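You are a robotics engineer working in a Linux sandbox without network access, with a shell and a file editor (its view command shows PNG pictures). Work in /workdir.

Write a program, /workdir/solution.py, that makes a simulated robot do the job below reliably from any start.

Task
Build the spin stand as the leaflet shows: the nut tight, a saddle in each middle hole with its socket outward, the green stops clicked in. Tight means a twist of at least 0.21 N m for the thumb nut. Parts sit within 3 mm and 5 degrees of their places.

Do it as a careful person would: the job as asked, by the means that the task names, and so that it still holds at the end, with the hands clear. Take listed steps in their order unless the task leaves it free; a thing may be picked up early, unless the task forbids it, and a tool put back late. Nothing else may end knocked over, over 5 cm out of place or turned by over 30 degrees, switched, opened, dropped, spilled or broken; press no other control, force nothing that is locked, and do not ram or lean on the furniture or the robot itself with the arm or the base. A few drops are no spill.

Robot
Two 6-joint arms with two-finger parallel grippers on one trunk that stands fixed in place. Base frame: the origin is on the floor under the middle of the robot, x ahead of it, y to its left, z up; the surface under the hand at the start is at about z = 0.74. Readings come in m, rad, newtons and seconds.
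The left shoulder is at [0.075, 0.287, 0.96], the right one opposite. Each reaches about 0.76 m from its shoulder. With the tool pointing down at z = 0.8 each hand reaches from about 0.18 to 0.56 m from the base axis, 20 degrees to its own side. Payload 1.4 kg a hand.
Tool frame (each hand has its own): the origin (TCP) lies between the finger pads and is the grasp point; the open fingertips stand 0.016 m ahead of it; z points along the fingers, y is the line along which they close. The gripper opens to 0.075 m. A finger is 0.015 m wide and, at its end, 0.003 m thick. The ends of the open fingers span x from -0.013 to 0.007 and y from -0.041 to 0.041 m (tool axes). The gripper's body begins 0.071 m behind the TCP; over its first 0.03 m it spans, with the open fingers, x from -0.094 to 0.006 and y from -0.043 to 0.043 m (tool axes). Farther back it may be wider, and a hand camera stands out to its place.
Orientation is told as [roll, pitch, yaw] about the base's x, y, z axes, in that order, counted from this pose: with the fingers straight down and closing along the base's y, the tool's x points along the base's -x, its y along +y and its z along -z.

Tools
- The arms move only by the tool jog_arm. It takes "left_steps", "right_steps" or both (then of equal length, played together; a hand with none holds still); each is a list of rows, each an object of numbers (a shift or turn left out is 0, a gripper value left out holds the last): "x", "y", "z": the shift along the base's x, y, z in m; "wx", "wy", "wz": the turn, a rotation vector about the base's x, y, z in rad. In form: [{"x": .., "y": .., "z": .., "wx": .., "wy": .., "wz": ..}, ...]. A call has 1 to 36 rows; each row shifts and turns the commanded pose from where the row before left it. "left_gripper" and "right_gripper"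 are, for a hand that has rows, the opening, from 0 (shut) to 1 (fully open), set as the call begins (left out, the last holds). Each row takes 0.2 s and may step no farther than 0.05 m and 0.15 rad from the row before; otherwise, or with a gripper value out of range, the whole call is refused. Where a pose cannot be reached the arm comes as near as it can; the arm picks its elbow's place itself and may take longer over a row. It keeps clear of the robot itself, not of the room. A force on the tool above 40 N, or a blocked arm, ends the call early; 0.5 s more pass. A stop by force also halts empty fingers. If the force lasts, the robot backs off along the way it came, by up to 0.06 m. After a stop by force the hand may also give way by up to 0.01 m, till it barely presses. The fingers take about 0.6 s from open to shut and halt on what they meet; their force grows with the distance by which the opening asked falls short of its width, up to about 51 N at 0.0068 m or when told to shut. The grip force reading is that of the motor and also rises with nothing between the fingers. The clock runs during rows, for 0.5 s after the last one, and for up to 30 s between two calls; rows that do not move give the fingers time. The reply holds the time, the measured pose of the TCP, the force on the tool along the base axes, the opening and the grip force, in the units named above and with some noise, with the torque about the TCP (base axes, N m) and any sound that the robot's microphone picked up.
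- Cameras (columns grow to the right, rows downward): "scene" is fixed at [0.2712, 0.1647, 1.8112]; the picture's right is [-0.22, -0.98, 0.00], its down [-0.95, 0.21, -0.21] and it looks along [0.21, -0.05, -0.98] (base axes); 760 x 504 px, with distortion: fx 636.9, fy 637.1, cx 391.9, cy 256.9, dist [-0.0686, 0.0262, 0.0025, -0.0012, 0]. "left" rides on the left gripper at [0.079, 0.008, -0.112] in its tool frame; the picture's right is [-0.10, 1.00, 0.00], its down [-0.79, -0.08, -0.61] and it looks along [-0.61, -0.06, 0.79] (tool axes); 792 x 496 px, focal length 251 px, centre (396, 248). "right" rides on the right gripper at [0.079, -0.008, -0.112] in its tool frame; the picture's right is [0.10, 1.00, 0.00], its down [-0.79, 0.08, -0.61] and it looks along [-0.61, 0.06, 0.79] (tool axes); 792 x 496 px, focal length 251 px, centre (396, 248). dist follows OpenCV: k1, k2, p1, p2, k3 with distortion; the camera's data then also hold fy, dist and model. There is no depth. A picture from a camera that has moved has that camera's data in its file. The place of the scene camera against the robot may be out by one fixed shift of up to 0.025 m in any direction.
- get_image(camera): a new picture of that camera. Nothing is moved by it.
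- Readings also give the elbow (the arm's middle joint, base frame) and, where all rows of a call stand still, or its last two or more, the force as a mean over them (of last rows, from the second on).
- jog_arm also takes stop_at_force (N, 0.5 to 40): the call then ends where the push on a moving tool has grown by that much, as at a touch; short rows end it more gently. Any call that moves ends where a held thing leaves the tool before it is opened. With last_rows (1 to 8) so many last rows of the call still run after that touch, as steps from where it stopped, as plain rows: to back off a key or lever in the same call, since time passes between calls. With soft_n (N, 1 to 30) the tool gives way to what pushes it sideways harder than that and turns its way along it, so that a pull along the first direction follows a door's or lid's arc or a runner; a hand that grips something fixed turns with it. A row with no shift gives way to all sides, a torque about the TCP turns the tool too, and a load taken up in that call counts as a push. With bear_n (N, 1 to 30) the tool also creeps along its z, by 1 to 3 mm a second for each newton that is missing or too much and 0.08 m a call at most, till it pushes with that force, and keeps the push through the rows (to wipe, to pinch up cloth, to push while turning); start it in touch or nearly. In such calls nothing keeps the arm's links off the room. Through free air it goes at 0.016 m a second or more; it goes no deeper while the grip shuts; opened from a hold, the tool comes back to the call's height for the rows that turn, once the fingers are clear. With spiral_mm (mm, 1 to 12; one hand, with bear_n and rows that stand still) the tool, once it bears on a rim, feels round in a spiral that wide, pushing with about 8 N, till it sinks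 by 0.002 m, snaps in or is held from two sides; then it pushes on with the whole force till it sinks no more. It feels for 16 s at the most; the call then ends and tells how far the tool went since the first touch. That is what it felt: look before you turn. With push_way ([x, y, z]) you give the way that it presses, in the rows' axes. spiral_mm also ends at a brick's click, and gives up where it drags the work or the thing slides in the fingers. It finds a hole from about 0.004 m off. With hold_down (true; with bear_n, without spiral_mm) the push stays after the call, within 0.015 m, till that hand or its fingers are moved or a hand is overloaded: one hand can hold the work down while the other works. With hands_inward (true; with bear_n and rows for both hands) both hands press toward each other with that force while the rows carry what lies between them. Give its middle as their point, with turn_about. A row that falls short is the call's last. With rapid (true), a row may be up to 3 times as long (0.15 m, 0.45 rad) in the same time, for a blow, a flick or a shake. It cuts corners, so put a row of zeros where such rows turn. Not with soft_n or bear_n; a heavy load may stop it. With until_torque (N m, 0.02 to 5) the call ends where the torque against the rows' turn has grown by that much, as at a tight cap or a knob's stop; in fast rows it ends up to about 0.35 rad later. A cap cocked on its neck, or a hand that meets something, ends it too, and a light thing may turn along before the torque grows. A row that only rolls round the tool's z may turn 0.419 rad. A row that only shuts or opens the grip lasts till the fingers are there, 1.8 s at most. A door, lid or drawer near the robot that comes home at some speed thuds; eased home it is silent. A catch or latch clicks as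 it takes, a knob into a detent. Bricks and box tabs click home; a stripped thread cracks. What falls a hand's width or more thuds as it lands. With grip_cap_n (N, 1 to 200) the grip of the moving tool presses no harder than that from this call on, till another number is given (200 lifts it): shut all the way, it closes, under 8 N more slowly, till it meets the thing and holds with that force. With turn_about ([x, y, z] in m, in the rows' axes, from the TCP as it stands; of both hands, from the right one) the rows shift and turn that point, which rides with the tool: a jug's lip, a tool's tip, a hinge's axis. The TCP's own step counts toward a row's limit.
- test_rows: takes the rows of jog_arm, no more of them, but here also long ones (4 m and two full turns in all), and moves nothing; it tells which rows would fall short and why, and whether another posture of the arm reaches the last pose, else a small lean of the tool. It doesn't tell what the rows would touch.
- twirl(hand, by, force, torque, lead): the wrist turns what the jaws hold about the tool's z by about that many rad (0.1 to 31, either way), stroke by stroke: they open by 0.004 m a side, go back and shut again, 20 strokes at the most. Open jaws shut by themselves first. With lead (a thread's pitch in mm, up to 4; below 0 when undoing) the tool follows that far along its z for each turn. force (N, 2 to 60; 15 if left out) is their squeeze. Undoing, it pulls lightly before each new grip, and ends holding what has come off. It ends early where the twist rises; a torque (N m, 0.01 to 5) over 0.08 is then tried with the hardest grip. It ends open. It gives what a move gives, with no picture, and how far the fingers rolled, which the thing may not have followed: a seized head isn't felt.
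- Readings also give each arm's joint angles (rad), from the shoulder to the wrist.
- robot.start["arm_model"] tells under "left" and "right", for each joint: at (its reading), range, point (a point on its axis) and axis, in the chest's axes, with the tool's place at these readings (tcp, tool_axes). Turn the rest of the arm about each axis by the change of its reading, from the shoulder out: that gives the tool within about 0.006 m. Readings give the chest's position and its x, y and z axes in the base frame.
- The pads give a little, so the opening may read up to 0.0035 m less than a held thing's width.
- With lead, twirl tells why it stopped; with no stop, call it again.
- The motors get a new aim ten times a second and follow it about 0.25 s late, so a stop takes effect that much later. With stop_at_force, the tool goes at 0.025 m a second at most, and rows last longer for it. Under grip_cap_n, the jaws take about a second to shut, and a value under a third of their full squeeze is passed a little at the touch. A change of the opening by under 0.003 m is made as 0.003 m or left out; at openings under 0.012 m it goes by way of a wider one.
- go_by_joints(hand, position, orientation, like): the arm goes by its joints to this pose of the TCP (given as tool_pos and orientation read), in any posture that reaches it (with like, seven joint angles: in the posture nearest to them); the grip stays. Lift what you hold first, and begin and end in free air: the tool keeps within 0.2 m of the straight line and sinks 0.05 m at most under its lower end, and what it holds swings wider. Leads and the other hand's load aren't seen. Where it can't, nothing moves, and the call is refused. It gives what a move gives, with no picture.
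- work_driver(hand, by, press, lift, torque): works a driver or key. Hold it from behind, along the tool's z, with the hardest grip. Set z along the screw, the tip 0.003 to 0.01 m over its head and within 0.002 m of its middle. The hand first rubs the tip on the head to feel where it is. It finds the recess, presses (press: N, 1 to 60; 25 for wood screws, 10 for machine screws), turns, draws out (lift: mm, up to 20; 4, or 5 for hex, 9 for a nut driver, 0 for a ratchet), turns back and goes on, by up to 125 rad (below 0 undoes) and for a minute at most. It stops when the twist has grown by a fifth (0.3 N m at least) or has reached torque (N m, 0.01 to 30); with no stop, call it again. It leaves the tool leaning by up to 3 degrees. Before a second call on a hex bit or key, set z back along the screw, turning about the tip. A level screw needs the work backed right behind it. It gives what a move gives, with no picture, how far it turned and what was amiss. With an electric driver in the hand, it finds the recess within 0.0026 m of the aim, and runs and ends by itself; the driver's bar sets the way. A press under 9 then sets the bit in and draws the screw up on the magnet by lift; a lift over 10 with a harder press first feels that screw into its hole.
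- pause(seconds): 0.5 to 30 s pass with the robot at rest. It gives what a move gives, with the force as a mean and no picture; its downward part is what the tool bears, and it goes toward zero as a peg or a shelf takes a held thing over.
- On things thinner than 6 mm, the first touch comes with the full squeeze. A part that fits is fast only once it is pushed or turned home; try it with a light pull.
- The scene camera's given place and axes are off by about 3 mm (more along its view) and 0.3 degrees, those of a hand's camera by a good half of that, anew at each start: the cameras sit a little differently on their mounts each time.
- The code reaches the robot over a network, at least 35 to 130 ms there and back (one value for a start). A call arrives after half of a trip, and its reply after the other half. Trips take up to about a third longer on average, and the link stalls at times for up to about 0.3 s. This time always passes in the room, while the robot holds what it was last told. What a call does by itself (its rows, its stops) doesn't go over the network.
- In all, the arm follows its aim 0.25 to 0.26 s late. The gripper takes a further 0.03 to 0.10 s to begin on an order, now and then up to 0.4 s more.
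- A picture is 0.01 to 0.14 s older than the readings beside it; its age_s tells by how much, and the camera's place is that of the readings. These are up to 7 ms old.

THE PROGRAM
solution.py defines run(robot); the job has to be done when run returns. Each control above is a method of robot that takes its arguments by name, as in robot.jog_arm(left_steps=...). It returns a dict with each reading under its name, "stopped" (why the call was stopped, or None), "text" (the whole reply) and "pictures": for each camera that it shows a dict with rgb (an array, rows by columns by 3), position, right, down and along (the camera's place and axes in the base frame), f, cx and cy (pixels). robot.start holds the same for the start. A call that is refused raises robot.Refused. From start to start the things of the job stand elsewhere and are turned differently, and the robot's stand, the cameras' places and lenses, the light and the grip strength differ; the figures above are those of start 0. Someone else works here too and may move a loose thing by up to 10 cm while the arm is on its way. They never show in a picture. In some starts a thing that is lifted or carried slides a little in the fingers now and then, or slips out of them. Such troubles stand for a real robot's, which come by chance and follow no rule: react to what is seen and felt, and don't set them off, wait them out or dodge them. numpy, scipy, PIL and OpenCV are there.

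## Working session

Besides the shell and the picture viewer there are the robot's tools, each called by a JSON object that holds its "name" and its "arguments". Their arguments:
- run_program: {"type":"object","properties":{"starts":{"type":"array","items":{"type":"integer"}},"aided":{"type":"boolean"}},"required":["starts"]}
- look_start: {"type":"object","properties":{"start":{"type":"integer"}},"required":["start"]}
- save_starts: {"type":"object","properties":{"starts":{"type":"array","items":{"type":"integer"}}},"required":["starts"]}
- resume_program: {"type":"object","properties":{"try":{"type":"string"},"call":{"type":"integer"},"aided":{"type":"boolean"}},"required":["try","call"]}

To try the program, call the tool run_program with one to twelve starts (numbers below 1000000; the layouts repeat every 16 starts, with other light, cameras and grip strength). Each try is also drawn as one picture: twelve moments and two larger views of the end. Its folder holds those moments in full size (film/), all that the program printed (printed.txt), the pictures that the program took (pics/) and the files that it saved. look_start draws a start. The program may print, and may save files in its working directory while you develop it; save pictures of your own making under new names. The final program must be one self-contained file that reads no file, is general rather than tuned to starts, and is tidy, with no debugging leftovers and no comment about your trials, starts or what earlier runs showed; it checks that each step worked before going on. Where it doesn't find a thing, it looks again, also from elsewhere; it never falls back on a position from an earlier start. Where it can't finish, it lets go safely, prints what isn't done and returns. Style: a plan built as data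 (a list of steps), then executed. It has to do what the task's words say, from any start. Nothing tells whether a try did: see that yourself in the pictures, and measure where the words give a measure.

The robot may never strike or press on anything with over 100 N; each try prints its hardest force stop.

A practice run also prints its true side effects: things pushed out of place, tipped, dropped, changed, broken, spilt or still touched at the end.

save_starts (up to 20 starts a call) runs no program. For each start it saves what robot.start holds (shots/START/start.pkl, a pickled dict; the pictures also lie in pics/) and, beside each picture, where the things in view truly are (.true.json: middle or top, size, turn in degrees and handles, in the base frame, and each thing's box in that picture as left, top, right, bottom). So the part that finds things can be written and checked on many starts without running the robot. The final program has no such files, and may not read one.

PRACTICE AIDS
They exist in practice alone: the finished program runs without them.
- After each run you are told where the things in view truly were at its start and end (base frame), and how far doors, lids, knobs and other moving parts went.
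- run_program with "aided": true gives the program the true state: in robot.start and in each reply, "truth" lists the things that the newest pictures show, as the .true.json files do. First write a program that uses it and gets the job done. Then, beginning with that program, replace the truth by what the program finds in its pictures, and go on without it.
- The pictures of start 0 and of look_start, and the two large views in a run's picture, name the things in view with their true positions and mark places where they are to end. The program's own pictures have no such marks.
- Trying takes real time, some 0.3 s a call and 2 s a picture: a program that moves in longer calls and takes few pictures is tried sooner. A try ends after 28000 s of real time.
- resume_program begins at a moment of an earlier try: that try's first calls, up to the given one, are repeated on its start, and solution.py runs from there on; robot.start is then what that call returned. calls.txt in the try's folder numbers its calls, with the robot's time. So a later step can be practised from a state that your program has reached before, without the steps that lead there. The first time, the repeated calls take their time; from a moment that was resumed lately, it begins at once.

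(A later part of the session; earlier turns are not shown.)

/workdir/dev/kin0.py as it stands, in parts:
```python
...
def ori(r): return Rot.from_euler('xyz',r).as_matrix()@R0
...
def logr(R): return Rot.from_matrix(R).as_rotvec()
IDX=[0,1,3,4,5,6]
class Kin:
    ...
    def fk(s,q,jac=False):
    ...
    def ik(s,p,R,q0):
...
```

```bash
cd /workdir; cat > tmp/t2.py <<'EOF'
import sys; sys.path.insert(0,'/workdir/dev')
from kin0 import *
np.set_printoptions(precision=1,suppress=True,linewidth=200)
for st in [0,12]:
    log=pickle.load(open(f'/workdir/runs/004_start{st}/log.pkl','rb'))
    K={h:Kin(log[0][2],h) for h in ['left','right']}
    prev=None
    J=[r for n,kw,r in log if n=='jog_arm']
    print('start',st)
    last={}
    for i,r in enumerate(J):
        h=r['_h']; q=np.array(r[h+'_joint angles'])[IDX]
        q2,_=K[h].ik(np.array(r[h+'_tool_pos']),ori(r[h+'_orientation']),q)
        d=r['_qc']-last.get(h,r['_qc']); last[h]=r['_qc']
        if (st==0 and i<92) or (st==12 and 80<i<105):
            print(i,h[0],'step',(d*1000).round(0),'err',(q2-r['_qc'])*1000,'F',r[h+'_force'],r[h+'_torque'],round(r['_real'],1))
EOF
python3 tmp/t2.py
```

```text
start 0
0 l step [0. 0. 0. 0. 0. 0.] err [-4.5 -5.2  3.8  9.1  4.8  6.5] F [3.7, 1.6, 1.7] [0.01, 0.04, 0.02] 1.9
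1 r step [0. 0. 0. 0. 0. 0.] err [ 1.3  5.4 -5.2 -1.6  9.8 10.3] F [4.1, -1.8, 2.5] [-0.05, -0.01, -0.08] 1.5
2 r step [  612.   954. -1010.   105.   509.  2133.] err [ -1.   -1.1  -1.8  -2.9 -10.7 -11.1] F [-10.1, -0.5, -2.2] [0.06, -0.01, 0.0] 2.1
3 r step [ 137. -924. 1343. -311.   71.  296.] err [  5.4   4.6  -1.7   8.8 -11.8  -2.6] F [1.4, -1.3, -0.7] [0.07, 0.04, 0.06] 1.5
4 r step [-358.  188. -295.  -54. -584. -615.] err [ 3.9  3.3 -1.9  3.6  7.3 15.7] F [-2.0, 0.9, -0.1] [-0.05, 0.06, -0.04] 1.5
5 r step [  179.   622.  -850.   -35.    -7. -2099.] err [-0.8  0.4 -1.6 -8.4  6.  12.6] F [1.0, 0.0, 1.4] [-0.03, -0.07, -0.05] 2.9
6 r step [ 803. -613. 1032. -638.  111.  890.] err [ -4.8  14.9 -20.1  18.2  -9.9 -11.1] F [3.8, 2.9, -1.3] [0.0, 0.06, 0.06] 1.7
7 r step [ -746.   107.  -198.   512.  -586. -1674.] err [ 0.5 -4.9  5.9 -6.1 10.7 11.9] F [-3.7, 0.0, -0.6] [-0.08, -0.05, -0.02] 1.6
8 r step [ -48.  -95.  149. -472.  506. 1996.] err [ 1.6  5.2  0.5  3.1 -7.3 -7.1] F [3.7, -0.7, 0.3] [0.0, 0.07, 0.05] 2.3
9 r step [ 222.   50. -234.  208. -143. -687.] err [ -1.   -4.6   5.8 -12.7   4.8   8.8] F [-3.9, -1.2, -0.5] [-0.05, -0.07, -0.05] 1.3
10 r step [ 506.  109.  -35.  196.  -73. -415.] err [ -0.2   5.2 -10.1  -0.4   5.8  12.1] F [-1.8, -0.8, 0.6] [0.0, -0.01, -0.07] 1.6
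11 r step [ 278.  209. -369.   93.  294.  777.] err [  2.9   1.7  -3.2  -5.   -7.2 -10.1] F [-2.8, -6.4, -0.5] [0.03, 0.04, 0.03] 1.3
12 r step [-866. -304.  497.  -71.  -67. -459.] err [ 8.4 10.  -3.7  0.5 12.6 13.2] F [3.8, 0.5, -0.7] [-0.07, 0.04, -0.03] 1.7
13 r step [ 311.  242. -431.  283.  -65.  909.] err [ 2.7  0.2 -3.3 -5.   6.4 -8. ] F [-5.8, -3.7, -1.1] [-0.05, -0.08, 0.03] 1.2
14 r step [ 216.  -31.  210.  -41.  215. -400.] err [ -0.3   8.8  -4.    4.7 -11.9  10. ] F [3.8, 4.2, -0.2] [0.05, 0.07, -0.02] 1.4
15 r step [-256. -369.  275. -219.    6.    3.] err [ 1.7  4.9 -3.9 10.3 -2.9  4.3] F [3.0, 2.0, 1.0] [-0.01, 0.06, -0.03] 1.7
16 r step [-229.  204. -286.   65. -555. -912.] err [ 3.7 -5.3  0.6 -4.9 13.7 15.4] F [-6.1, -0.3, -1.5] [-0.08, -0.08, -0.04] 1.5
17 r step [ 249.  442. -560.  170.  393. 2317.] err [ -2.3  -1.    0.3  -9.8  -7.5 -13.9] F [-7.5, -3.0, -0.8] [0.06, -0.01, 0.08] 2.9
18 r step [ 447. -502.  860. -245.  559. -242.] err [  1.1   8.5  -7.7   8.2 -10.1   8.7] F [1.3, 4.3, -0.5] [0.05, 0.08, -0.05] 2.3
19 r step [-818.  -14.  -35.  -91. -486. -148.] err [ 0.3 -2.6  6.4  4.5 10.6  6.5] F [-1.8, 0.6, -1.2] [-0.05, 0.01, -0.08] 1.7
20 r step [   76.  -285.   270.   -63.   -29. -1265.] err [ 1.4  3.5 -1.2  6.1  9.1 12.5] F [4.5, -1.2, 0.3] [-0.05, 0.04, -0.08] 2.1
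21 r step [-125.  667. -961.  408. -244.  -26.] err [-0.4  1.9 -7.9 -1.6 10.6 10.7] F [-8.0, -0.4, -1.3] [-0.06, -0.02, -0.09] 1.7
22 r step [  617.    85.    20.  -132.   101. -1324.] err [-0.5 -2.4 -0.5  3.7 -8.4 12. ] F [0.1, 0.2, 1.7] [0.02, 0.05, -0.08] 3.6
23 r step [ 261.  332. -615.  475.  166. 1947.] err [ -1.9   1.8  -5.3  -3.1 -11.3 -13.7] F [1.9, 3.0, 2.5] [0.02, 0.03, 0.0] 4.2
24 r step [-427. -497.  772. -587.   64.   11.] err [ 0.7  9.   3.8  4.4 -6.  -6.1] F [7.3, 3.6, 1.4] [0.0, 0.07, 0.03] 2.3
25 r step [30.  0.  0.  0.  0.  0.] err [ 3.   6.2  5.8 -2.8 -4.  -3.3] F [2.0, 0.4, -1.3] [-0.03, 0.03, 0.1] 2.2
26 r step [5. 0. 0. 0. 0. 0.] err [ 0.6  8.2 -9.  -0.6 -5.4 -4.4] F [-5.5, -4.1, -1.5] [0.05, -0.06, 0.05] 1.0
27 r step [5. 0. 0. 0. 0. 0.] err [-1.5  7.4 -6.9  0.5 -5.1 -3.2] F [5.0, 2.8, 0.0] [0.0, 0.01, 0.0] 1.2
28 r step [-10.   0.   0.   0.   0.   0.] err [ 4.   5.9 -0.7 -0.3 -3.8 -3. ] F [5.6, 3.0, 0.6] [0.0, 0.03, 0.01] 1.0
29 r step [-10.   0.   0.   0.   0.   0.] err [ 3.   5.3  0.4 -0.9 -4.1 -4. ] F [-2.0, -1.3, -2.3] [0.03, 0.03, 0.03] 0.9
30 r step [-10.   0.   0.   0.   0.   0.] err [ 2.4  6.4 -0.6 -1.  -4.  -3.6] F [-2.6, -1.1, -3.0] [0.09, 0.04, 0.02] 0.9
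31 r step [-10.   0.   0.   0.   0.   0.] err [ 4.8  5.   0.4 -0.7 -4.2 -4.1] F [-0.6, 0.8, -1.3] [0.02, 0.03, 0.06] 1.0
32 r step [-10.   0.   0.   0.   0.   0.] err [ 4.4  5.6 -0.1 -0.8 -4.3 -4.5] F [3.2, 1.6, 0.0] [0.02, 0.05, 0.03] 1.5
33 r step [-10.   0.   0.   0.   0.   0.] err [ 4.1  5.8 -0.5  0.4 -2.3 -3.8] F [4.4, 1.7, -0.1] [0.06, 0.03, 0.0] 0.9
34 r step [-5.  0.  0.  0.  0.  0.] err [ 3.   4.1  1.5 -1.  -4.4 -4.9] F [0.6, 0.7, -1.2] [0.02, 0.02, 0.03] 1.2
35 r step [25.  0.  0.  0.  0.  0.] err [ 1.1  4.1  4.7 -3.2 -2.6 -4.7] F [5.9, 2.7, 0.2] [0.0, 0.03, 0.04] 1.5
36 r step [ 0. 30.  0.  0.  0.  0.] err [-0.6  0.1 -1.6 -2.7 -4.5 -5.2] F [-6.8, -4.0, -0.8] [0.08, -0.01, 0.02] 2.1
37 r step [0. 5. 0. 0. 0. 0.] err [-0.6 -2.3 -2.4 -1.7 -3.5 -4.8] F [0.1, -0.1, 2.0] [0.02, 0.0, 0.01] 1.5
38 r step [0. 5. 0. 0. 0. 0.] err [-0.4 -3.4  1.7 -4.5 -4.1 -4.8] F [-5.8, -4.1, -0.9] [0.02, 0.02, -0.03] 2.0
39 r step [  0. -10.   0.   0.   0.   0.] err [-0.6  7.8 -7.4  2.6 -3.4 -4.2] F [-3.8, -1.9, -1.5] [0.03, -0.03, 0.04] 0.8
40 r step [  0. -10.   0.   0.   0.   0.] err [-1.7 10.4 -2.1  4.5 -3.7 -5.3] F [0.4, 0.7, -1.4] [-0.02, -0.01, 0.0] 1.0
41 r step [  0. -10.   0.   0.   0.   0.] err [ 0.2  9.9 -3.3  4.3 -3.  -5.2] F [1.2, 0.1, -2.6] [0.04, -0.02, -0.02] 1.4
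42 r step [  0. -10.   0.   0.   0.   0.] err [ 0.5  8.6 -4.8  6.2 -2.6 -4.6] F [5.6, 2.7, -1.0] [0.01, 0.04, 0.07] 1.1
43 r step [  0. -10.   0.   0.   0.   0.] err [ 1.3  6.4 -3.5  7.  -2.5 -3.5] F [5.9, 3.2, 1.0] [0.02, 0.03, 0.05] 1.3
44 r step [  0. -10.   0.   0.   0.   0.] err [ 0.8  6.8 -4.6  5.2 -3.1 -5. ] F [4.7, 2.3, -0.7] [0.02, 0.07, 0.06] 2.2
45 r step [ 0. -5.  0.  0.  0.  0.] err [ 0.1  7.5 -4.2  6.1 -2.3 -4.2] F [6.1, 4.2, -0.3] [-0.04, 0.02, 0.04] 1.0
46 r step [ 0. 25.  0.  0.  0.  0.] err [-0.3 -5.1 -0.2  4.6 -3.9 -5.1] F [0.5, -0.1, 2.3] [-0.02, 0.07, 0.02] 1.3
47 r step [ 0.  0. 30.  0.  0.  0.] err [-1.3 -7.3  4.6 -2.3 -3.7 -4.1] F [1.7, 0.6, 1.9] [0.01, 0.02, 0.04] 1.0
48 r step [0. 0. 5. 0. 0. 0.] err [-0.2 -6.2  5.8 -1.6 -3.3 -3.8] F [1.9, 1.3, 0.9] [0.01, 0.0, -0.03] 1.4
49 r step [0. 0. 5. 0. 0. 0.] err [ 2.8 -5.6  3.7 -3.3 -1.9 -3.5] F [-3.5, -3.2, -0.2] [0.01, 0.0, 0.04] 1.2
50 r step [  0.   0. -10.   0.   0.   0.] err [-0.3 -0.6 -5.9  3.2 -4.8 -4.8] F [-6.1, -3.7, 0.2] [0.0, 0.0, 0.04] 1.1
51 r step [  0.   0. -10.   0.   0.   0.] err [ 2.2  0.2  2.3  6.1 -3.3 -4.1] F [-3.4, -1.7, -1.5] [0.06, 0.0, 0.09] 0.9
52 r step [  0.   0. -10.   0.   0.   0.] err [-0.3  1.3 -1.8  8.  -3.2 -4.3] F [-2.2, -1.9, -2.1] [-0.01, 0.05, 0.04] 0.9
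53 r step [  0.   0. -10.   0.   0.   0.] err [ 0.6  2.  -5.3  8.7 -2.7 -5.2] F [2.7, 1.7, 0.5] [0.02, 0.05, -0.03] 0.9
54 r step [  0.   0. -10.   0.   0.   0.] err [-1.7  0.4 -4.7  6.1 -3.1 -4.8] F [-5.9, -3.1, -1.2] [0.01, 0.04, 0.03] 0.9
55 r step [  0.   0. -10.   0.   0.   0.] err [-1.8  1.4 -1.   7.7 -3.7 -5.4] F [3.1, 0.8, 0.6] [-0.03, 0.02, -0.03] 0.7
56 r step [ 0.  0. -5.  0.  0.  0.] err [-1.5  1.  -1.5  5.4 -2.2 -4.5] F [2.5, 1.4, 1.3] [-0.01, -0.02, -0.01] 0.8
57 r step [ 0.  0. 25.  0.  0.  0.] err [-0.3  1.   1.2  3.4 -2.4 -4.1] F [7.2, 3.4, 0.9] [0.0, 0.02, 0.01] 0.8
58 r step [ 0.  0.  0. 45.  0.  0.] err [  0.4   0.5   1.8 -12.7  -2.3  -5. ] F [-3.2, -1.7, -2.9] [0.06, -0.04, -0.03] 0.9
59 r step [0. 0. 0. 7. 0. 0.] err [-1.3  2.3 -8.4 -0.1 -3.6 -4. ] F [-6.0, -3.1, -0.6] [0.03, -0.06, 0.01] 0.8
60 r step [0. 0. 0. 7. 0. 0.] err [-1.3  1.3 -6.5 -3.3 -4.4 -5.2] F [-3.0, -1.2, 0.4] [0.03, -0.04, -0.01] 0.8
61 r step [  0.   0.   0. -15.   0.   0.] err [ 0.5  2.3 -6.2 10.7 -3.6 -5.4] F [-2.0, -0.2, 1.6] [0.01, 0.08, -0.01] 0.9
62 r step [  0.   0.   0. -15.   0.   0.] err [ 0.1  1.4 -6.1 13.4 -3.2 -4.7] F [-6.1, -3.4, -1.5] [0.0, 0.06, 0.04] 0.8
63 r step [  0.   0.   0. -15.   0.   0.] err [-3.3  2.4 -4.6  9.6 -4.7 -4.5] F [1.4, 1.8, 0.6] [-0.04, 0.04, -0.02] 0.8
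64 r step [  0.   0.   0. -15.   0.   0.] err [-0.2  0.6 -0.6  7.8 -2.3 -3.7] F [4.2, 2.1, 1.1] [-0.02, 0.03, 0.01] 1.7
65 r step [  0.   0.   0. -15.   0.   0.] err [ 1.   2.5 -2.8 15.7 -1.7 -3.7] F [-3.1, -2.4, -0.9] [0.03, 0.04, 0.04] 0.8
66 r step [  0.   0.   0. -15.   0.   0.] err [-2.2  2.6 -3.  14.3 -3.3 -4.6] F [0.3, 1.1, -0.2] [0.01, 0.01, 0.02] 0.9
67 r step [ 0.  0.  0. -7.  0.  0.] err [-2.   2.4 -1.9 11.6 -1.4 -4. ] F [-4.1, -1.9, -1.3] [-0.06, 0.04, 0.01] 0.9
68 r step [ 0.  0.  0. 37.  0.  0.] err [  0.7   2.9   0.4 -13.1  -1.8  -3.7] F [3.5, 2.6, -0.1] [0.06, -0.02, -0.02] 0.8
69 r step [ 0.  0.  0.  0. 45.  0.] err [ -0.3   2.1  -2.8  -1.7 -14.6  -4.2] F [-3.7, -1.9, -1.6] [0.08, -0.07, 0.05] 0.9
70 r step [0. 0. 0. 0. 8. 0.] err [  0.3   0.8   2.3  -3.  -12.4  -4.1] F [4.6, 0.7, 0.7] [-0.01, 0.05, 0.05] 0.7
71 r step [0. 0. 0. 0. 8. 0.] err [ -0.1   3.4  -2.5   0.9 -14.1  -4.1] F [-1.2, -1.5, -1.1] [0.06, 0.03, 0.06] 1.6
72 r step [  0.   0.   0.   0. -15.   0.] err [-0.4  2.5  1.6 -1.2  3.5 -4.1] F [3.9, 2.4, 1.2] [-0.04, 0.02, 0.02] 0.9
73 r step [  0.   0.   0.   0. -15.   0.] err [ 0.7  3.  -2.5 -2.   8.9 -4. ] F [-4.5, -2.8, -1.0] [-0.06, -0.03, 0.03] 0.7
74 r step [  0.   0.   0.   0. -15.   0.] err [ 1.2  4.5 -5.4  0.2  9.3 -3.6] F [-4.1, -2.5, -1.2] [-0.06, -0.06, 0.03] 0.7
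75 r step [  0.   0.   0.   0. -15.   0.] err [ 1.3  2.9 -3.3 -1.7  7.3 -3.8] F [-3.5, -2.0, -1.9] [-0.03, -0.07, 0.03] 0.7
76 r step [  0.   0.   0.   0. -15.   0.] err [-0.8  2.2 -1.5 -2.4  9.2 -2.9] F [1.1, 0.7, -0.4] [-0.03, -0.03, 0.01] 0.7
77 r step [  0.   0.   0.   0. -15.   0.] err [-0.6  1.   2.1 -4.2  8.9 -4.4] F [-2.3, -2.0, -1.3] [-0.04, -0.07, 0.0] 0.7
78 r step [ 0.  0.  0.  0. -8.  0.] err [ 1.9  2.9 -2.3 -1.4 10.1 -2.9] F [-3.1, -1.7, -2.1] [-0.03, -0.03, -0.02] 1.4
79 r step [ 0.  0.  0.  0. 38.  0.] err [  0.5   2.6  -2.6   0.9 -12.1  -4. ] F [-0.7, -1.9, -0.6] [0.04, 0.02, 0.03] 1.0
80 r step [ 0.  0.  0.  0.  0. 45.] err [  0.1   0.9   0.3  -1.2  -8.3 -18.6] F [3.6, 2.7, 1.5] [0.04, 0.02, 0.04] 0.7
81 r step [0. 0. 0. 0. 0. 8.] err [ -1.3   3.2  -5.3   0.1  -9.9 -16.4] F [-6.0, -3.2, -1.3] [0.04, -0.02, 0.03] 0.8
82 r step [0. 0. 0. 0. 0. 8.] err [ -1.9   1.6  -4.2  -0.5  -9.2 -15.2] F [3.2, 2.1, 1.4] [-0.01, -0.01, 0.04] 0.8
83 r step [  0.   0.   0.   0.   0. -15.] err [-0.8  3.  -8.1  3.  -9.6  0. ] F [-4.6, -2.3, -2.0] [0.07, -0.05, 0.03] 0.9
84 r step [  0.   0.   0.   0.   0. -15.] err [ -1.8   1.6  -5.4   1.3 -10.5  12.1] F [2.2, 0.8, 0.7] [0.03, -0.03, -0.03] 0.7
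85 r step [  0.   0.   0.   0.   0. -15.] err [ 0.9  2.2 -1.5  3.  -5.7  9.1] F [4.5, 3.0, 0.2] [0.07, 0.04, -0.03] 0.7
86 r step [  0.   0.   0.   0.   0. -15.] err [ 0.2  2.5 -0.3  1.7 -5.8 10.2] F [-4.0, -2.3, -1.4] [0.06, 0.01, -0.03] 1.7
87 r step [  0.   0.   0.   0.   0. -15.] err [ 0.5  1.1  2.2 -1.2 -4.9 13.9] F [-3.7, -1.8, -1.5] [0.06, 0.03, -0.02] 0.8
88 r step [  0.   0.   0.   0.   0. -15.] err [ 1.3  1.1  0.7  0.  -5.7 15.5] F [3.0, 1.0, 0.5] [0.04, 0.03, 0.03] 0.7
89 r step [ 0.  0.  0.  0.  0. -7.] err [ 0.9  1.   1.9  3.1 -6.2 10.1] F [5.4, 2.1, 0.0] [0.05, 0.04, -0.01] 0.9
90 r step [ 0.  0.  0.  0.  0. 37.] err [  0.9   1.7   5.2   1.2  -6.4 -13.9] F [6.0, 2.7, 0.7] [-0.05, 0.07, 0.08] 0.9
91 r step [-1039.  -580.   452.   443.  -156. -1015.] err [-1.8  2.7 -8.6  0.5  4.9  7.2] F [2.9, -2.1, 2.4] [-0.05, 0.0, -0.07] 2.9
start 12
81 r step [0. 0. 0. 0. 0. 8.] err [  3.   -1.2   7.1  -1.   -7.4 -11.2] F [3.2, 1.2, 1.0] [-0.03, 0.07, 0.08] 0.9
82 r step [0. 0. 0. 0. 0. 8.] err [ 2.5 -1.2  7.2 -1.5 -7.7 -9. ] F [-1.5, -1.2, -1.5] [0.01, 0.03, 0.06] 0.8
83 r step [  0.   0.   0.   0.   0. -15.] err [ 2.6 -1.8  8.  -3.4 -6.4  6.8] F [-3.0, -1.6, -1.3] [0.05, 0.07, -0.02] 0.9
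84 r step [  0.   0.   0.   0.   0. -15.] err [-0.5 -0.7  8.8 -0.8 -7.3  6.5] F [-2.6, -1.2, -1.8] [0.02, 0.04, -0.03] 1.0
85 r step [  0.   0.   0.   0.   0. -15.] err [ 0.6 -1.4  9.  -2.1 -6.7 14.7] F [4.1, 2.3, -0.2] [0.01, 0.05, 0.0] 0.8
86 r step [  0.   0.   0.   0.   0. -15.] err [ 1.5 -0.5  9.1 -0.3 -5.9 15.9] F [4.8, 2.8, 0.5] [0.02, 0.04, -0.05] 1.8
87 r step [  0.   0.   0.   0.   0. -15.] err [-1.3 -2.1  7.5 -3.9 -6.4  9.3] F [-3.0, -1.4, -1.5] [0.04, 0.04, -0.03] 0.9
88 r step [  0.   0.   0.   0.   0. -15.] err [-2.2  0.9 -2.2 -3.3 -7.4 11.3] F [-4.5, -1.9, -0.6] [0.05, -0.05, -0.06] 0.8
89 r step [ 0.  0.  0.  0.  0. -8.] err [-0.9 -2.2  8.4 -4.9 -6.7  8.6] F [4.0, 3.1, 0.3] [0.04, 0.01, -0.07] 0.9
90 r step [ 0.  0.  0.  0.  0. 38.] err [ -1.7  -1.7   9.2  -3.8  -6.2 -18.9] F [-0.7, -0.7, -2.2] [-0.01, 0.06, 0.06] 0.8
91 r step [-1039.  -581.   452.   443.  -156. -1014.] err [  4.5   1.8  12.1 -18.6   7.6  14.5] F [3.9, -2.3, 1.8] [-0.06, 0.01, -0.06] 2.6
92 l step [ 546.  437. -282. -432.  132.  617.] err [ -3.2  -3.4  -1.7  12.5 -14.4 -12.4] F [-6.0, -0.2, -1.7] [-0.05, 0.05, -0.07] 3.0
93 l step [-111. -126.  187. -110. -330. -120.] err [  1.5   9.8 -12.9  16.9  10.1   7.8] F [6.2, 1.2, 0.1] [0.09, 0.13, 0.06] 1.5
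94 l step [330.  63. -35. 112. 302. 144.] err [ -2.9   0.2   2.  -10.   -7.7  -9.8] F [-5.3, 1.0, -0.9] [-0.06, 0.02, -0.02] 1.5
95 l step [  325.   249.  -384.   319.  -122. -1357.] err [ 0.1  2.2 -1.7 -7.4  6.7  8.1] F [-6.1, 4.6, -1.6] [0.0, -0.06, 0.05] 3.4
96 l step [-630. -266.  404. -540. -318.  533.] err [-0.3  6.4  2.6  4.5 10.8 -7.7] F [6.9, 1.9, 0.1] [0.07, 0.03, 0.03] 1.8
97 l step [326. -57.  17. 221. 532. 834.] err [  0.3   4.5   4.3 -12.6 -10.8  -9.4] F [6.1, -1.2, -1.0] [-0.03, -0.01, -0.06] 1.9
98 l step [ 460.  141. -120.   90. -153.  -62.] err [ 8.1 -8.4  2.6 -0.6  8.8 22.2] F [-3.7, 2.9, -1.4] [-0.03, -0.05, 0.04] 1.4
99 l step [-250.  468. -856.  172. -232.  -71.] err [ -3.3  -7.5  18.2 -17.2  12.6   7. ] F [-9.3, 4.2, -2.0] [0.0, -0.08, 0.05] 1.8
100 l step [-82. 100. -78. 286. 281. -77.] err [  2.8 -30.2  63.8 -40.5 -10.8  10.7] F [1.6, -0.3, 1.1] [-0.07, 0.0, 0.03] 1.8
101 l step [ 255. -594.  897. -662. -281. -701.] err [-2.7  4.3 -0.   9.8 10.   9.7] F [4.5, -3.5, 0.8] [0.05, 0.03, 0.05] 2.0
102 l step [ 172.  258. -321. -105.  405.  886.] err [ 2.1 -8.8  5.6  9.2 -8.1 -3.9] F [-4.1, 4.7, -1.5] [0.01, 0.05, -0.09] 2.0
103 l step [-707. -242.  329.   29. -158.  -37.] err [ 1.7  6.4 -8.2  0.3  8.7  7.9] F [-2.5, 0.0, -2.8] [-0.02, -0.07, 0.04] 1.7
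104 l step [-136.  414. -549.  604.  -13.  -63.] err [  1.9 -10.1  14.8  -9.5   5.9  13.9] F [-8.6, 0.0, -0.2] [0.07, -0.02, 0.04] 1.5
```

```bash
cd /workdir; cat > tmp/t3.py <<'EOF'
import sys; sys.path.insert(0,'/workdir/dev')
from kin0 import *
np.set_printoptions(precision=1,suppress=True,linewidth=200)
for st in [0]:
    log=pickle.load(open(f'/workdir/runs/004_start{st}/log.pkl','rb'))
    K={h:Kin(log[0][2],h) for h in ['left','right']}
    i=0
    for n,kw,r in log[1:]:
        if n=='jog_arm':
            h=r['_h']; pc,Rc=K[h].fk(r['_qc']); p=np.array(r[h+'_tool_pos']); R=ori(r[h+'_orientation'])
            i+=1
            if i<95: print('\n',i,h[0],r['time'],(p-pc)*1000,np.degrees(logr(R@Rc.T)),end=' ')
        elif kw['camera']!='scene' and i<95:
            c=r['pictures'][kw['camera']]; c0=log[0][2]['pictures'][h]; s=log[0][2]
            Rs=ori(s[h+'_orientation']); off=Rs.T@(c0['position']-np.array(s[h+'_tool_pos']))
            print('pic',(c['position']-(p+R@off))*1000,end='')
EOF
python3 tmp/t3.py
```

```text
 1 l 2.6 [-3.8 -0.5  0.8] [-0.   0.5  0.6] 
 2 r 5.2 [ 0.8 -1.6  0.1] [-0.5  0.2 -0.5] 
 3 r 8.8 [0.6 1.3 0.5] [0.6 0.  0.5] pic [ 0.6 -0.1 -0.1]
 4 r 11.3 [-2.3  2.9 -1.1] [0.5 0.9 0.3] pic [ 1.  -0.3 -0.1]
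 5 r 13.4 [ 0.1  0.2 -0.8] [-0.4  0.4 -0.7] pic [ 0.5  0.  -0. ]
 6 r 17.9 [ 1.9 -1.1  0.7] [-0.1 -0.5 -0.8] pic [-0.3 -0.6 -0. ]
 7 r 21.0 [ 1.4  0.5 -0.9] [-0.4  0.7  0.5] pic [-0.2 -0.1 -0.1]
 8 r 23.9 [-0.5 -1.7 -0.2] [-0.6 -0.  -0.6] pic [-0.  -0.8 -0.1]
 9 r 28.3 [-1.5  1.5 -2.3] [0.2 0.5 0.6] pic [ 0.4 -0.1 -0.1]
 10 r 30.8 [ 1.5 -0.5  0.8] [ 0.1 -0.6 -0.6] pic [ 0.1 -0.1  0.2]
 11 r 33.3 [2.4 1.2 0.7] [-0.  -0.3 -0.7] pic [-0.3 -0.7 -0.1]
 12 r 35.4 [-0.7  2.8  0.2] [0.4 0.  0.8] pic [-0.1 -0.3 -0. ]
 13 r 38.4 [ 0.   1.3 -2. ] [-0.7  0.3 -0.4] pic [ 0.1 -0.6  0. ]
 14 r 40.5 [1.9 0.5 0.3] [-0.1 -0.6  0.6] pic [ 0.1 -0.2  0.4]
 15 r 42.6 [-1.9  1.4 -2.1] [ 0.2  0.7 -0.7] pic [-0.2 -0.3  0. ]
 16 r 44.3 [-1.8  0.5 -0.6] [-0.1  0.6 -0.1] pic [-0.1 -0.2 -0.2]
 17 r 46.8 [ 0.7 -0.3  1.6] [-0.5 -0.3 -0.8] pic [ 0.  -0.8  0.1]
 18 r 51.1 [1.6 0.8 0.9] [ 0.5 -0.4  0.7] pic [0.3 0.3 0.3]
 19 r 53.6 [-1.4  1.6 -1.5] [ 0.2  0.6 -0.3] pic [ 0.2  0.1 -0.1]
 20 r 55.9 [-2.6 -1.7 -1.1] [-0.6  0.4 -0.5] pic [ 0.3 -0.1  0.1]
 21 r 59.1 [-1.3 -0.7 -0.6] [-0.4  0.4 -0.7] pic [ 0.  -0.1 -0. ]
 22 r 60.9 [ 2.3 -1.4  1. ] [-0.5 -0.3 -0.7] pic [-0.3 -0.2  0.1]
 23 r 64.9 [-1.5  0.4  0.8] [ 0.4  0.4 -0.6] pic [ 0.2 -0.7 -0.1]
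 24 r 68.6 [0.5 1.4 0.3] [0.6 0.3 0.7] pic [-0.8 -0.1 -0.4]
 25 r 70.5 [-3.  -0.3 -5.2] [-0.3  1.   0.5] 
 26 r 71.3 [-2.1  1.  -4.3] [-0.1  0.6  0.4] 
 27 r 72.1 [ 1.3  1.9 -1. ] [0.2 0.1 0.4] 
 28 r 72.9 [ 1.1  0.7 -1.3] [0.2 0.2 0.2] pic [-0.2 -0.3 -0.1]
 29 r 73.7 [-1.2  2.  -2.4] [-0.   0.3  0.5] 
 30 r 74.5 [-1.1  1.5 -2.4] [-0.   0.3  0.5] 
 31 r 75.3 [-0.8  1.4 -2.6] [-0.   0.3  0.4] 
 32 r 76.1 [-1.5  2.3 -2.3] [-0.   0.3  0.6] pic [ 0.1  0.  -0.3]
 33 r 77.0 [-1.3  2.2 -2.4] [0.  0.3 0.6] 
 34 r 77.8 [-1.2  1.7 -2.4] [-0.1  0.3  0.5] 
 35 r 78.5 [-1.3  1.5 -2.2] [0.  0.3 0.5] pic [ 0.3 -0.2 -0.2]
 36 r 79.4 [-1.1  0.3 -3. ] [-0.1  0.3  0.4] pic [-0.2  0.2  0.3]
 37 r 80.3 [0.8 0.7 0.5] [ 0.2 -0.1  0.3] 
 38 r 81.1 [1.  0.7 1.7] [ 0.3 -0.2  0.3] 
 39 r 81.9 [0.6 0.6 1.1] [ 0.3 -0.2  0.3] pic [0.  0.  0.1]
 40 r 82.8 [ 0.7  0.5 -1.4] [0.  0.2 0.3] 
 41 r 83.6 [-1.1 -0.9 -4.1] [-0.2  0.8  0.3] 
 42 r 84.5 [-0.9 -0.  -3.5] [-0.2  0.6  0.3] 
 43 r 85.3 [-0.9  0.1 -2.6] [-0.2  0.6  0.3] pic [-0.1  0.1 -0.1]
 44 r 86.2 [-1.4  0.2 -2.1] [-0.2  0.6  0.3] 
 45 r 87.0 [-0.7  0.4 -1.8] [-0.1  0.4  0.4] 
 46 r 87.8 [-0.8 -0.1 -2.3] [-0.2  0.5  0.3] pic [-0.1 -0.3  0.2]
 47 r 88.7 [-0.9 -0.1  2.1] [0.1 0.1 0.3] pic [-0.3 -0.3 -0.7]
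 48 r 89.6 [-0.3 -0.3  1.9] [ 0.2 -0.2  0.2] 
 49 r 90.4 [-1.  -0.1  1.1] [ 0.1 -0.   0.3] 
 50 r 91.2 [-0.6  1.3  1.4] [ 0.2 -0.2  0.4] pic [ 0.1 -0.2 -0. ]
 51 r 92.1 [0.5 0.8 1.8] [ 0.2 -0.   0.3] 
 52 r 92.9 [-2.6  0.2 -0.9] [-0.1  0.5  0.4] 
 53 r 93.7 [-1.5 -0.5 -0.3] [-0.1  0.5  0.3] 
 54 r 94.5 [-1.   0.1  0.3] [-0.1  0.3  0.4] pic [-0.1 -0.1 -0.3]
 55 r 95.4 [-0.1 -0.5  0.9] [0.  0.2 0.2] 
 56 r 96.2 [-1.4 -1.2 -0.7] [-0.1  0.5  0.3] 
 57 r 96.9 [-0.7 -0.9 -0.2] [-0.1  0.3  0.2] pic [-0.2 -0.3 -0.1]
 58 r 97.8 [-1.2 -0.5 -0.9] [-0.1  0.3  0.2] pic [ 0.  -0.4 -0.2]
 59 r 98.7 [ 2.   1.4 -0.4] [ 0.3 -0.5  0.3] 
 60 r 99.5 [2.  0.9 1.3] [ 0.3 -0.2  0.2] 
 61 r 100.3 [2.2 1.1 1.3] [ 0.4 -0.3  0.3] pic [0.2 0.  0.4]
 62 r 101.2 [-1.3  0.   0.4] [-0.1  0.4  0.4] 
 63 r 102.0 [-1.7 -0.4  0.7] [-0.2  0.5  0.3] 
 64 r 102.8 [-0.8 -1.4 -0.1] [-0.   0.5  0.1] 
 65 r 103.5 [-1.7 -0.7 -0.4] [-0.2  0.5  0.2] pic [ 0.5 -0.2 -0.3]
 66 r 104.4 [-3.1 -0.9 -0.9] [-0.4  0.8  0.3] 
 67 r 105.2 [-2.3 -1.9 -0.9] [-0.3  0.8  0.2] 
 68 r 106.1 [-1.9 -1.9 -1.1] [-0.3  0.7  0.1] pic [ 0.  -0.2  0.1]
 69 r 107.0 [ 2.3  1.7 -0.9] [ 0.3 -0.5  0.3] pic [-0.3 -0.4  0.1]
 70 r 108.0 [-0.1  2.4 -0.3] [0.7 0.3 0.5] 
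 71 r 108.8 [-0.9  1.8 -1.1] [0.5 0.3 0.5] 
 72 r 109.6 [-0.7  2.  -1. ] [0.6 0.4 0.5] pic [-0.1  0.1 -0.2]
 73 r 110.5 [ 0.  -1.  -1.5] [-0.3  0.1  0.1] 
 74 r 111.3 [ 1.4 -0.8 -0.4] [-0.5 -0.3  0.1] 
 75 r 112.1 [ 1.5 -0.5 -0.3] [-0.5 -0.3  0.1] 
 76 r 112.9 [ 1.3 -0.2 -0.2] [-0.4 -0.3  0.1] pic [-0.1 -0.   0. ]
 77 r 113.8 [ 1.6 -1.5 -0.4] [-0.5 -0.3 -0.1] 
 78 r 114.6 [ 1.1 -1.6 -0.9] [-0.5 -0.3  0. ] 
 79 r 115.4 [ 1.1 -0.5 -0.6] [-0.5 -0.3  0.1] pic [ 0.  -0.3  0. ]
 80 r 116.4 [-0.7  2.  -0.5] [0.5 0.3 0.5] pic [ 0.1 -0.2 -0.2]
 81 r 117.3 [-0.5  0.5 -0.5] [0.  0.2 1.2] 
 82 r 118.0 [0.6 0.8 0.1] [0.2 0.1 1. ] 
 83 r 118.8 [0.7 0.5 0.5] [0.2 0.1 0.9] pic [-0.2  0.3  0. ]
 84 r 119.7 [0.7 1.7 0.9] [0.5 0.1 0.1] 
 85 r 120.5 [0.6 1.9 0.8] [ 0.8  0.1 -0.6] 
 86 r 121.3 [-1.   1.4 -0.7] [ 0.4  0.3 -0.3] 
 87 r 122.1 [-0.9  1.2 -1.1] [ 0.4  0.3 -0.4] pic [-0.1  0.2  0.2]
 88 r 123.0 [-0.8  1.4 -1.1] [ 0.5  0.2 -0.6] 
 89 r 123.8 [-0.9  1.9 -0.7] [ 0.5  0.2 -0.7] 
 90 r 124.6 [-1.8  1.1 -1.1] [ 0.3  0.5 -0.4] pic [-0.2 -0.1 -0.1]
 91 r 125.5 [-2.3 -0.1 -2.3] [-0.2  0.6  0.9] pic [-0.4  0.1 -0. ]
 92 r 129.0 [ 1.  -1.8  1.4] [-0.4 -0.1 -0.5] 
 93 l 131.2 [-1.6 -1.   0.5] [-0.4  0.5 -0.4] pic [-0.   0.1  0.1]
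 94 l 134.5 [-1.2  2.   0.7] [0.5 0.2 0.7] pic [-0.7  0.   0.1]
```

```bash
cd /workdir; cat > dev/v0.py <<'EOF'
import numpy as np, cv2
def camR(c): 
    R=np.array([c['right'],c['down'],c['along']]).T; u,_,v=np.linalg.svd(R); return u@v
def project(c,P,R=None,t=None):
    R=camR(c) if R is None else R; t=np.array(c['position']) if t is None else t
    X=(np.asarray(P)-t)@R; z=np.maximum(X[...,2],1e-3); x=X[...,0]/z; y=X[...,1]/z
    if 'dist' in c:
        k1,k2,p1,p2,k3=c['dist']; r=x*x+y*y; f=1+k1*r+k2*r*r+k3*r**3
        x,y=x*f+2*p1*x*y+p2*(r+2*x*x),y*f+p1*(r+2*y*y)+2*p2*x*y
    return np.stack([c['f']*x+c['cx'],c.get('fy',c['f'])*y+c['cy']],-1)
def ortho(c,img,box,res,z=0.74,R=None,t=None):
    xs=np.arange(box[1],box[0],-res); ys=np.arange(box[3],box[2],-res)
    X,Y=np.meshgrid(xs,ys,indexing='ij')
    uv=project(c,np.stack([X,Y,np.full_like(X,z)],-1),R,t).astype(np.float32)
    return cv2.remap(img,uv[...,0],uv[...,1],cv2.INTER_CUBIC)
EOF
cat > tmp/t4.py <<'EOF'
import sys; sys.path.insert(0,'/workdir/dev')
from kin0 import *
from v0 import *
log=pickle.load(open('/workdir/runs/004_start2/log.pkl','rb'))
P=[list(r['pictures'].values())[0] for n,kw,r in log[1:] if n=='get_image']
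out=[]
for c in [P[0],P[2],P[5]]:
    im=c['rgb']; l=np.log(cv2.GaussianBlur(im.astype(np.float32),(0,0),1.0)+4)
    a=l[...,0]-l[...,1]; b=l[...,2]-(l[...,0]+l[...,1])/2
    def hp(x): return x-cv2.medianBlur(np.clip(x*100+128,0,255).astype(np.uint8),31).astype(np.float32)/100+1.28
    v=np.dstack([hp(b),hp(b)*0,hp(a)])*400+128
    out.append(np.hstack([cv2.resize(im[...,::-1],(792,496)),cv2.resize(np.clip(v,0,255).astype(np.uint8),(792,496))]))
cv2.imwrite('/workdir/tmp/a.png',np.vstack(out))
EOF
python3 tmp/t4.py
```

```text
(no output)
```

View /workdir/tmp/a.png

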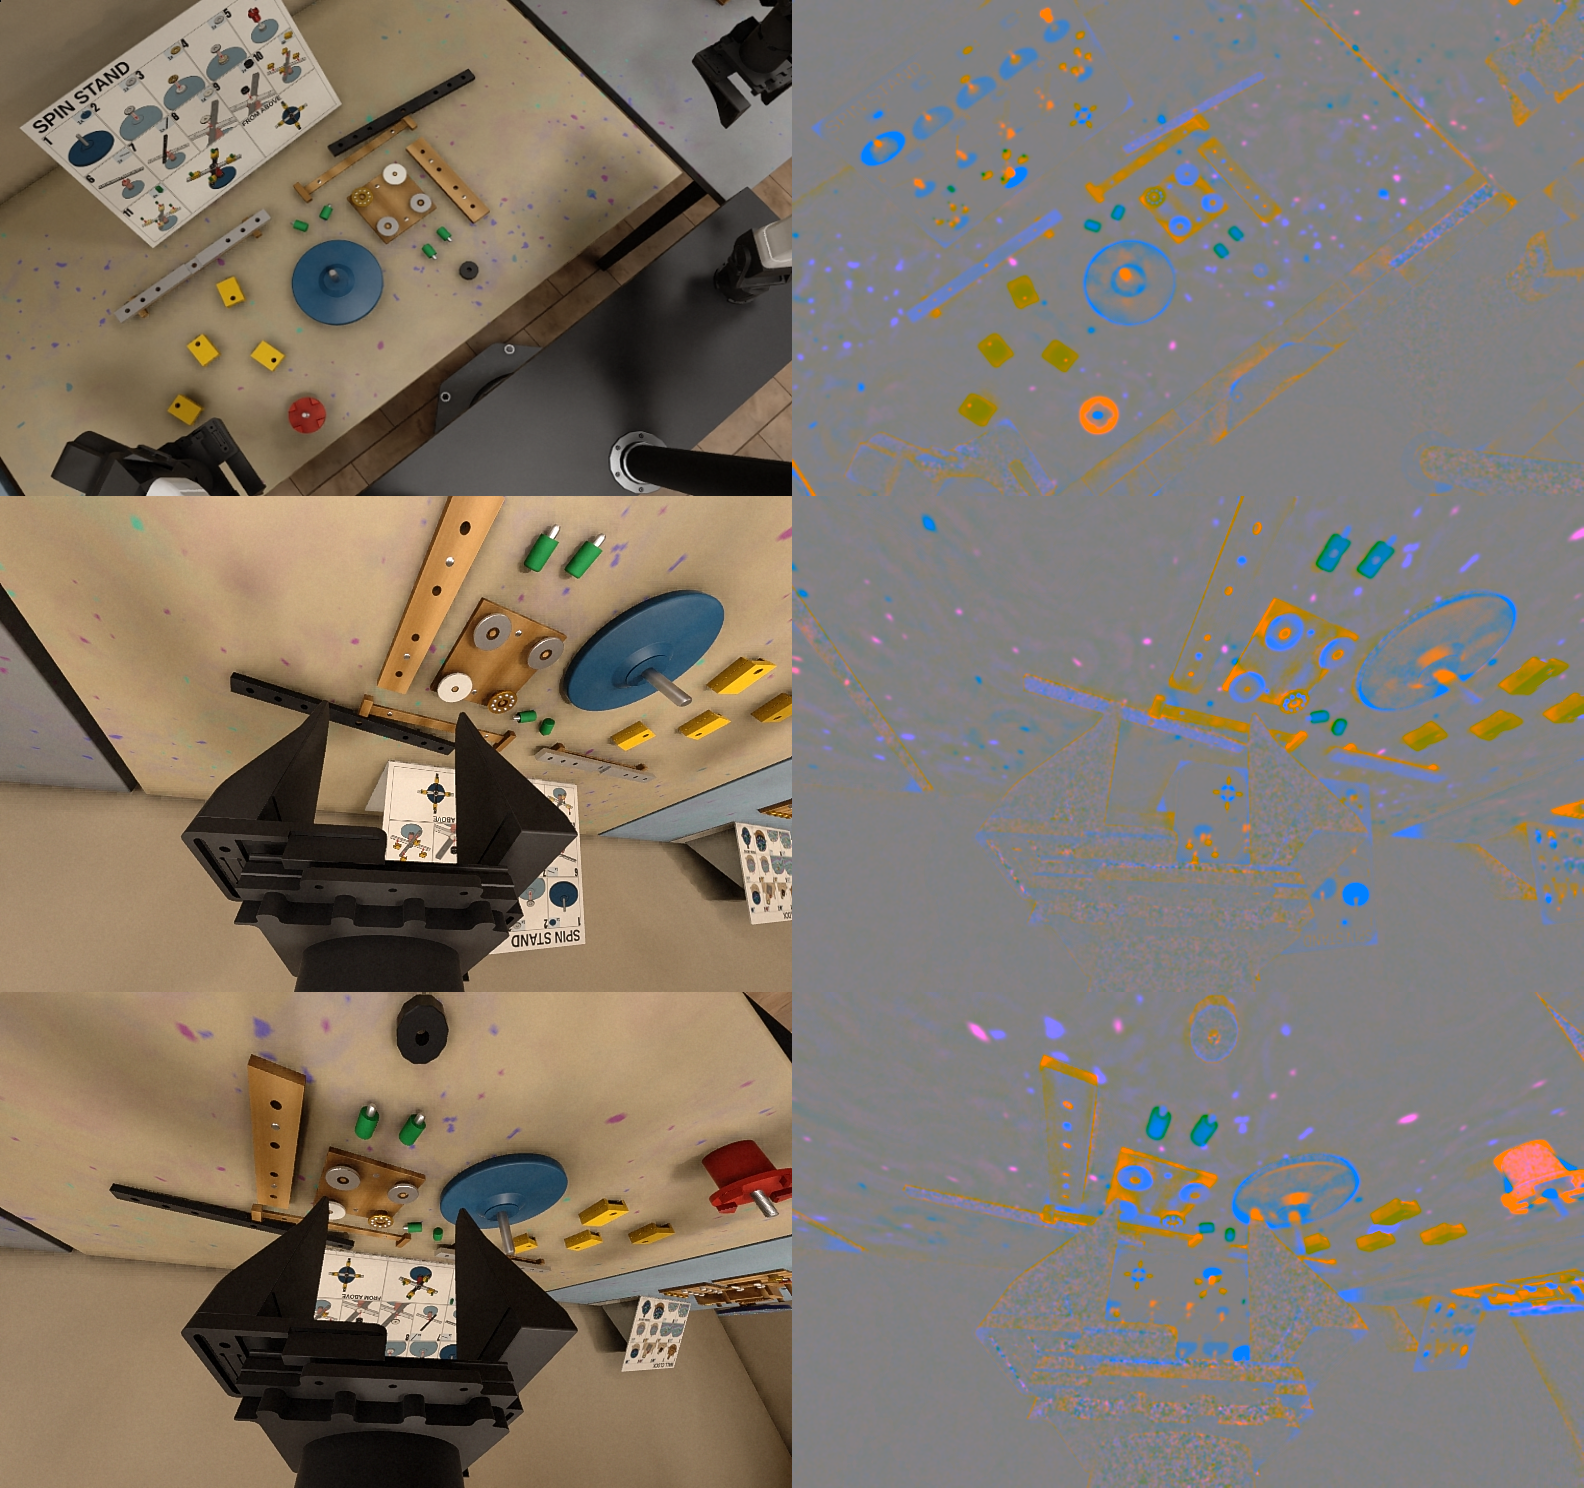

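```bash
cd /workdir; cat >> dev/v0.py <<'EOF'

def rays(c,uv):
    uv=np.asarray(uv,float)
    x=(uv[...,0]-c['cx'])/c['f']; y=(uv[...,1]-c['cy'])/c.get('fy',c['f'])
    if 'dist' in c:
        k1,k2,p1,p2,k3=c['dist']; x0,y0=x,y
        for _ in range(6):
            r=x*x+y*y; f=1+k1*r+k2*r*r+k3*r**3
            x,y=(x0-2*p1*x*y-p2*(r+2*x*x))/f,(y0-p1*(r+2*y*y)-2*p2*x*y)/f
    return np.stack([x,y,np.ones_like(x)],-1)
def onplane(c,uv,z=0.74,R=None,t=None):
    R=camR(c) if R is None else R; t=np.array(c['position']) if t is None else t
    d=rays(c,uv)@R.T
    k=(z-t[2])/np.minimum(d[...,2],-1e-6)
    return t+d*k[...,None]
def chroma(rgb,sig=1.0):
    l=cv2.log(cv2.GaussianBlur(rgb.astype(np.float32),(0,0),sig)+6)
    return l[...,0]-l[...,1], l[...,2]-l[...,1], l[...,1].copy()
def speckles(c,R=None,t=None,dbg=False):
    rgb=c['rgb']; H,W=rgb.shape[:2]
    a,b,l=chroma(rgb,1.0 if 'dist' not in c else 0.8)
    v,u=np.mgrid[2:H:4,2:W:4]
    P=onplane(c,np.stack([u,v],-1),0.74,R,t)
    zone=(P[...,0]>0.2)&(P[...,0]<0.9)&(np.abs(P[...,1])<0.7)
    sa,sb,sl=a[2::4,2::4],b[2::4,2::4],l[2::4,2::4]
    cand=zone&(sa>0.0)&(sb<-0.1)&(sl>3.6)
    if cand.sum()<200: return np.zeros((0,5))
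    m=np.array([np.median(sa[cand]),np.median(sb[cand])])
    for _ in range(3):
        w=cand&(np.hypot(sa-m[0],sb-m[1])<0.10); m=np.array([sa[w].mean(),sb[w].mean()])
    w=((np.hypot(sa-m[0],sb-m[1])<0.13)&(sl>np.median(sl[w])-1.0)).astype(np.float32)
    def smooth(x,w,s): return cv2.GaussianBlur(x*w,(0,0),s)/(cv2.GaussianBlur(w,(0,0),s)+1e-6)
    ba,bb=smooth(sa,w,4),smooth(sb,w,4)
    w=w*(np.hypot(sa-ba,sb-bb)<0.06).astype(np.float32)
    up=lambda x: cv2.resize(x,(W,H),interpolation=cv2.INTER_LINEAR)
    da,db,dl=a-up(smooth(sa,w,3)),b-up(smooth(sb,w,3)),l-up(smooth(sl,w,2))
    cover=up(cv2.GaussianBlur(w,(0,0),3))
    s=np.maximum(np.maximum(db+0.3*da,0.7*db-0.8*da),0)
    noise=1.48*np.median(np.abs(db[2::4,2::4][w>0]))
    thr=max(0.05,4.0*noise)
    bad=(db<-0.13)|(dl<-0.75)|(dl>0.3)|(cover<0.35)
    bad=cv2.dilate(bad.astype(np.uint8),np.ones((5,5),np.uint8))
    n,lab,st,_=cv2.connectedComponentsWithStats((s>thr).astype(np.uint8),connectivity=8)
    vv,uu=np.nonzero(lab); k=lab[vv,uu]; val=s[vv,uu]
    peak=np.zeros(n,np.float32); np.maximum.at(peak,k,val)
    wt=np.maximum(val-0.45*peak[k],0); S=lambda x: np.bincount(k,x,n)
    sw=S(wt)+1e-9; cu,cv=S(wt*uu)/sw,S(wt*vv)/sw
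    size=np.sqrt(np.maximum(S(wt*(uu**2.+vv**2.))/sw-cu**2-cv**2,0))
    hue=np.arctan2(S(wt*da[vv,uu]),S(wt*db[vv,uu]))
    ok=(S(bad[vv,uu].astype(float))==0)&(peak>1.6*thr)&(st[:,4]>=4)&(st[:,4]<1200)&(st[:,0]>1)&(st[:,1]>1)&(st[:,0]+st[:,2]<W-1)&(st[:,1]+st[:,3]<H-1)
    ok[0]=False
    out=np.stack([cu,cv,size,hue,peak/noise],1)[ok]
    P=onplane(c,out[:,:2],0.74,R,t)
    out=out[(P[:,0]>0.18)&(P[:,0]<0.92)&(np.abs(P[:,1])<0.75)]
    if dbg: return out,s,bad,noise
    return out
EOF
cat > tmp/t5.py <<'EOF'
import sys,time; sys.path.insert(0,'/workdir/dev')
from kin0 import *
from v0 import *
out=[]
for st,ks in ((0,[0,3,45]),(12,[0,8,50])):
  log=pickle.load(open(f'/workdir/runs/004_start{st}/log.pkl','rb'))
  P=[list(r['pictures'].values())[0] for n,kw,r in log[1:] if n=='get_image']
  o=[]
  for k in ks:
    c=P[k]; t=time.time(); B,s,bad,nz=speckles(c,dbg=True); print(len(B),nz,time.time()-t)
    im=c['rgb'][...,::-1].copy()
    for b in B: cv2.circle(im,(int(b[0]),int(b[1])),int(4+2*b[2]),(0,255,255),1)
    o.append(cv2.resize(im,(792,496)))
  out.append(np.vstack(o))
cv2.imwrite('/workdir/tmp/a.png',np.hstack(out))
EOF
python3 tmp/t5.py
```

```text
119 0.012090907 0.07109999656677246
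57 0.013152463 0.041826486587524414
34 0.011529861 0.04043102264404297
104 0.014222906 0.05115103721618652
33 0.009631984 0.0310213565826416
22 0.009744479 0.03773188591003418
```

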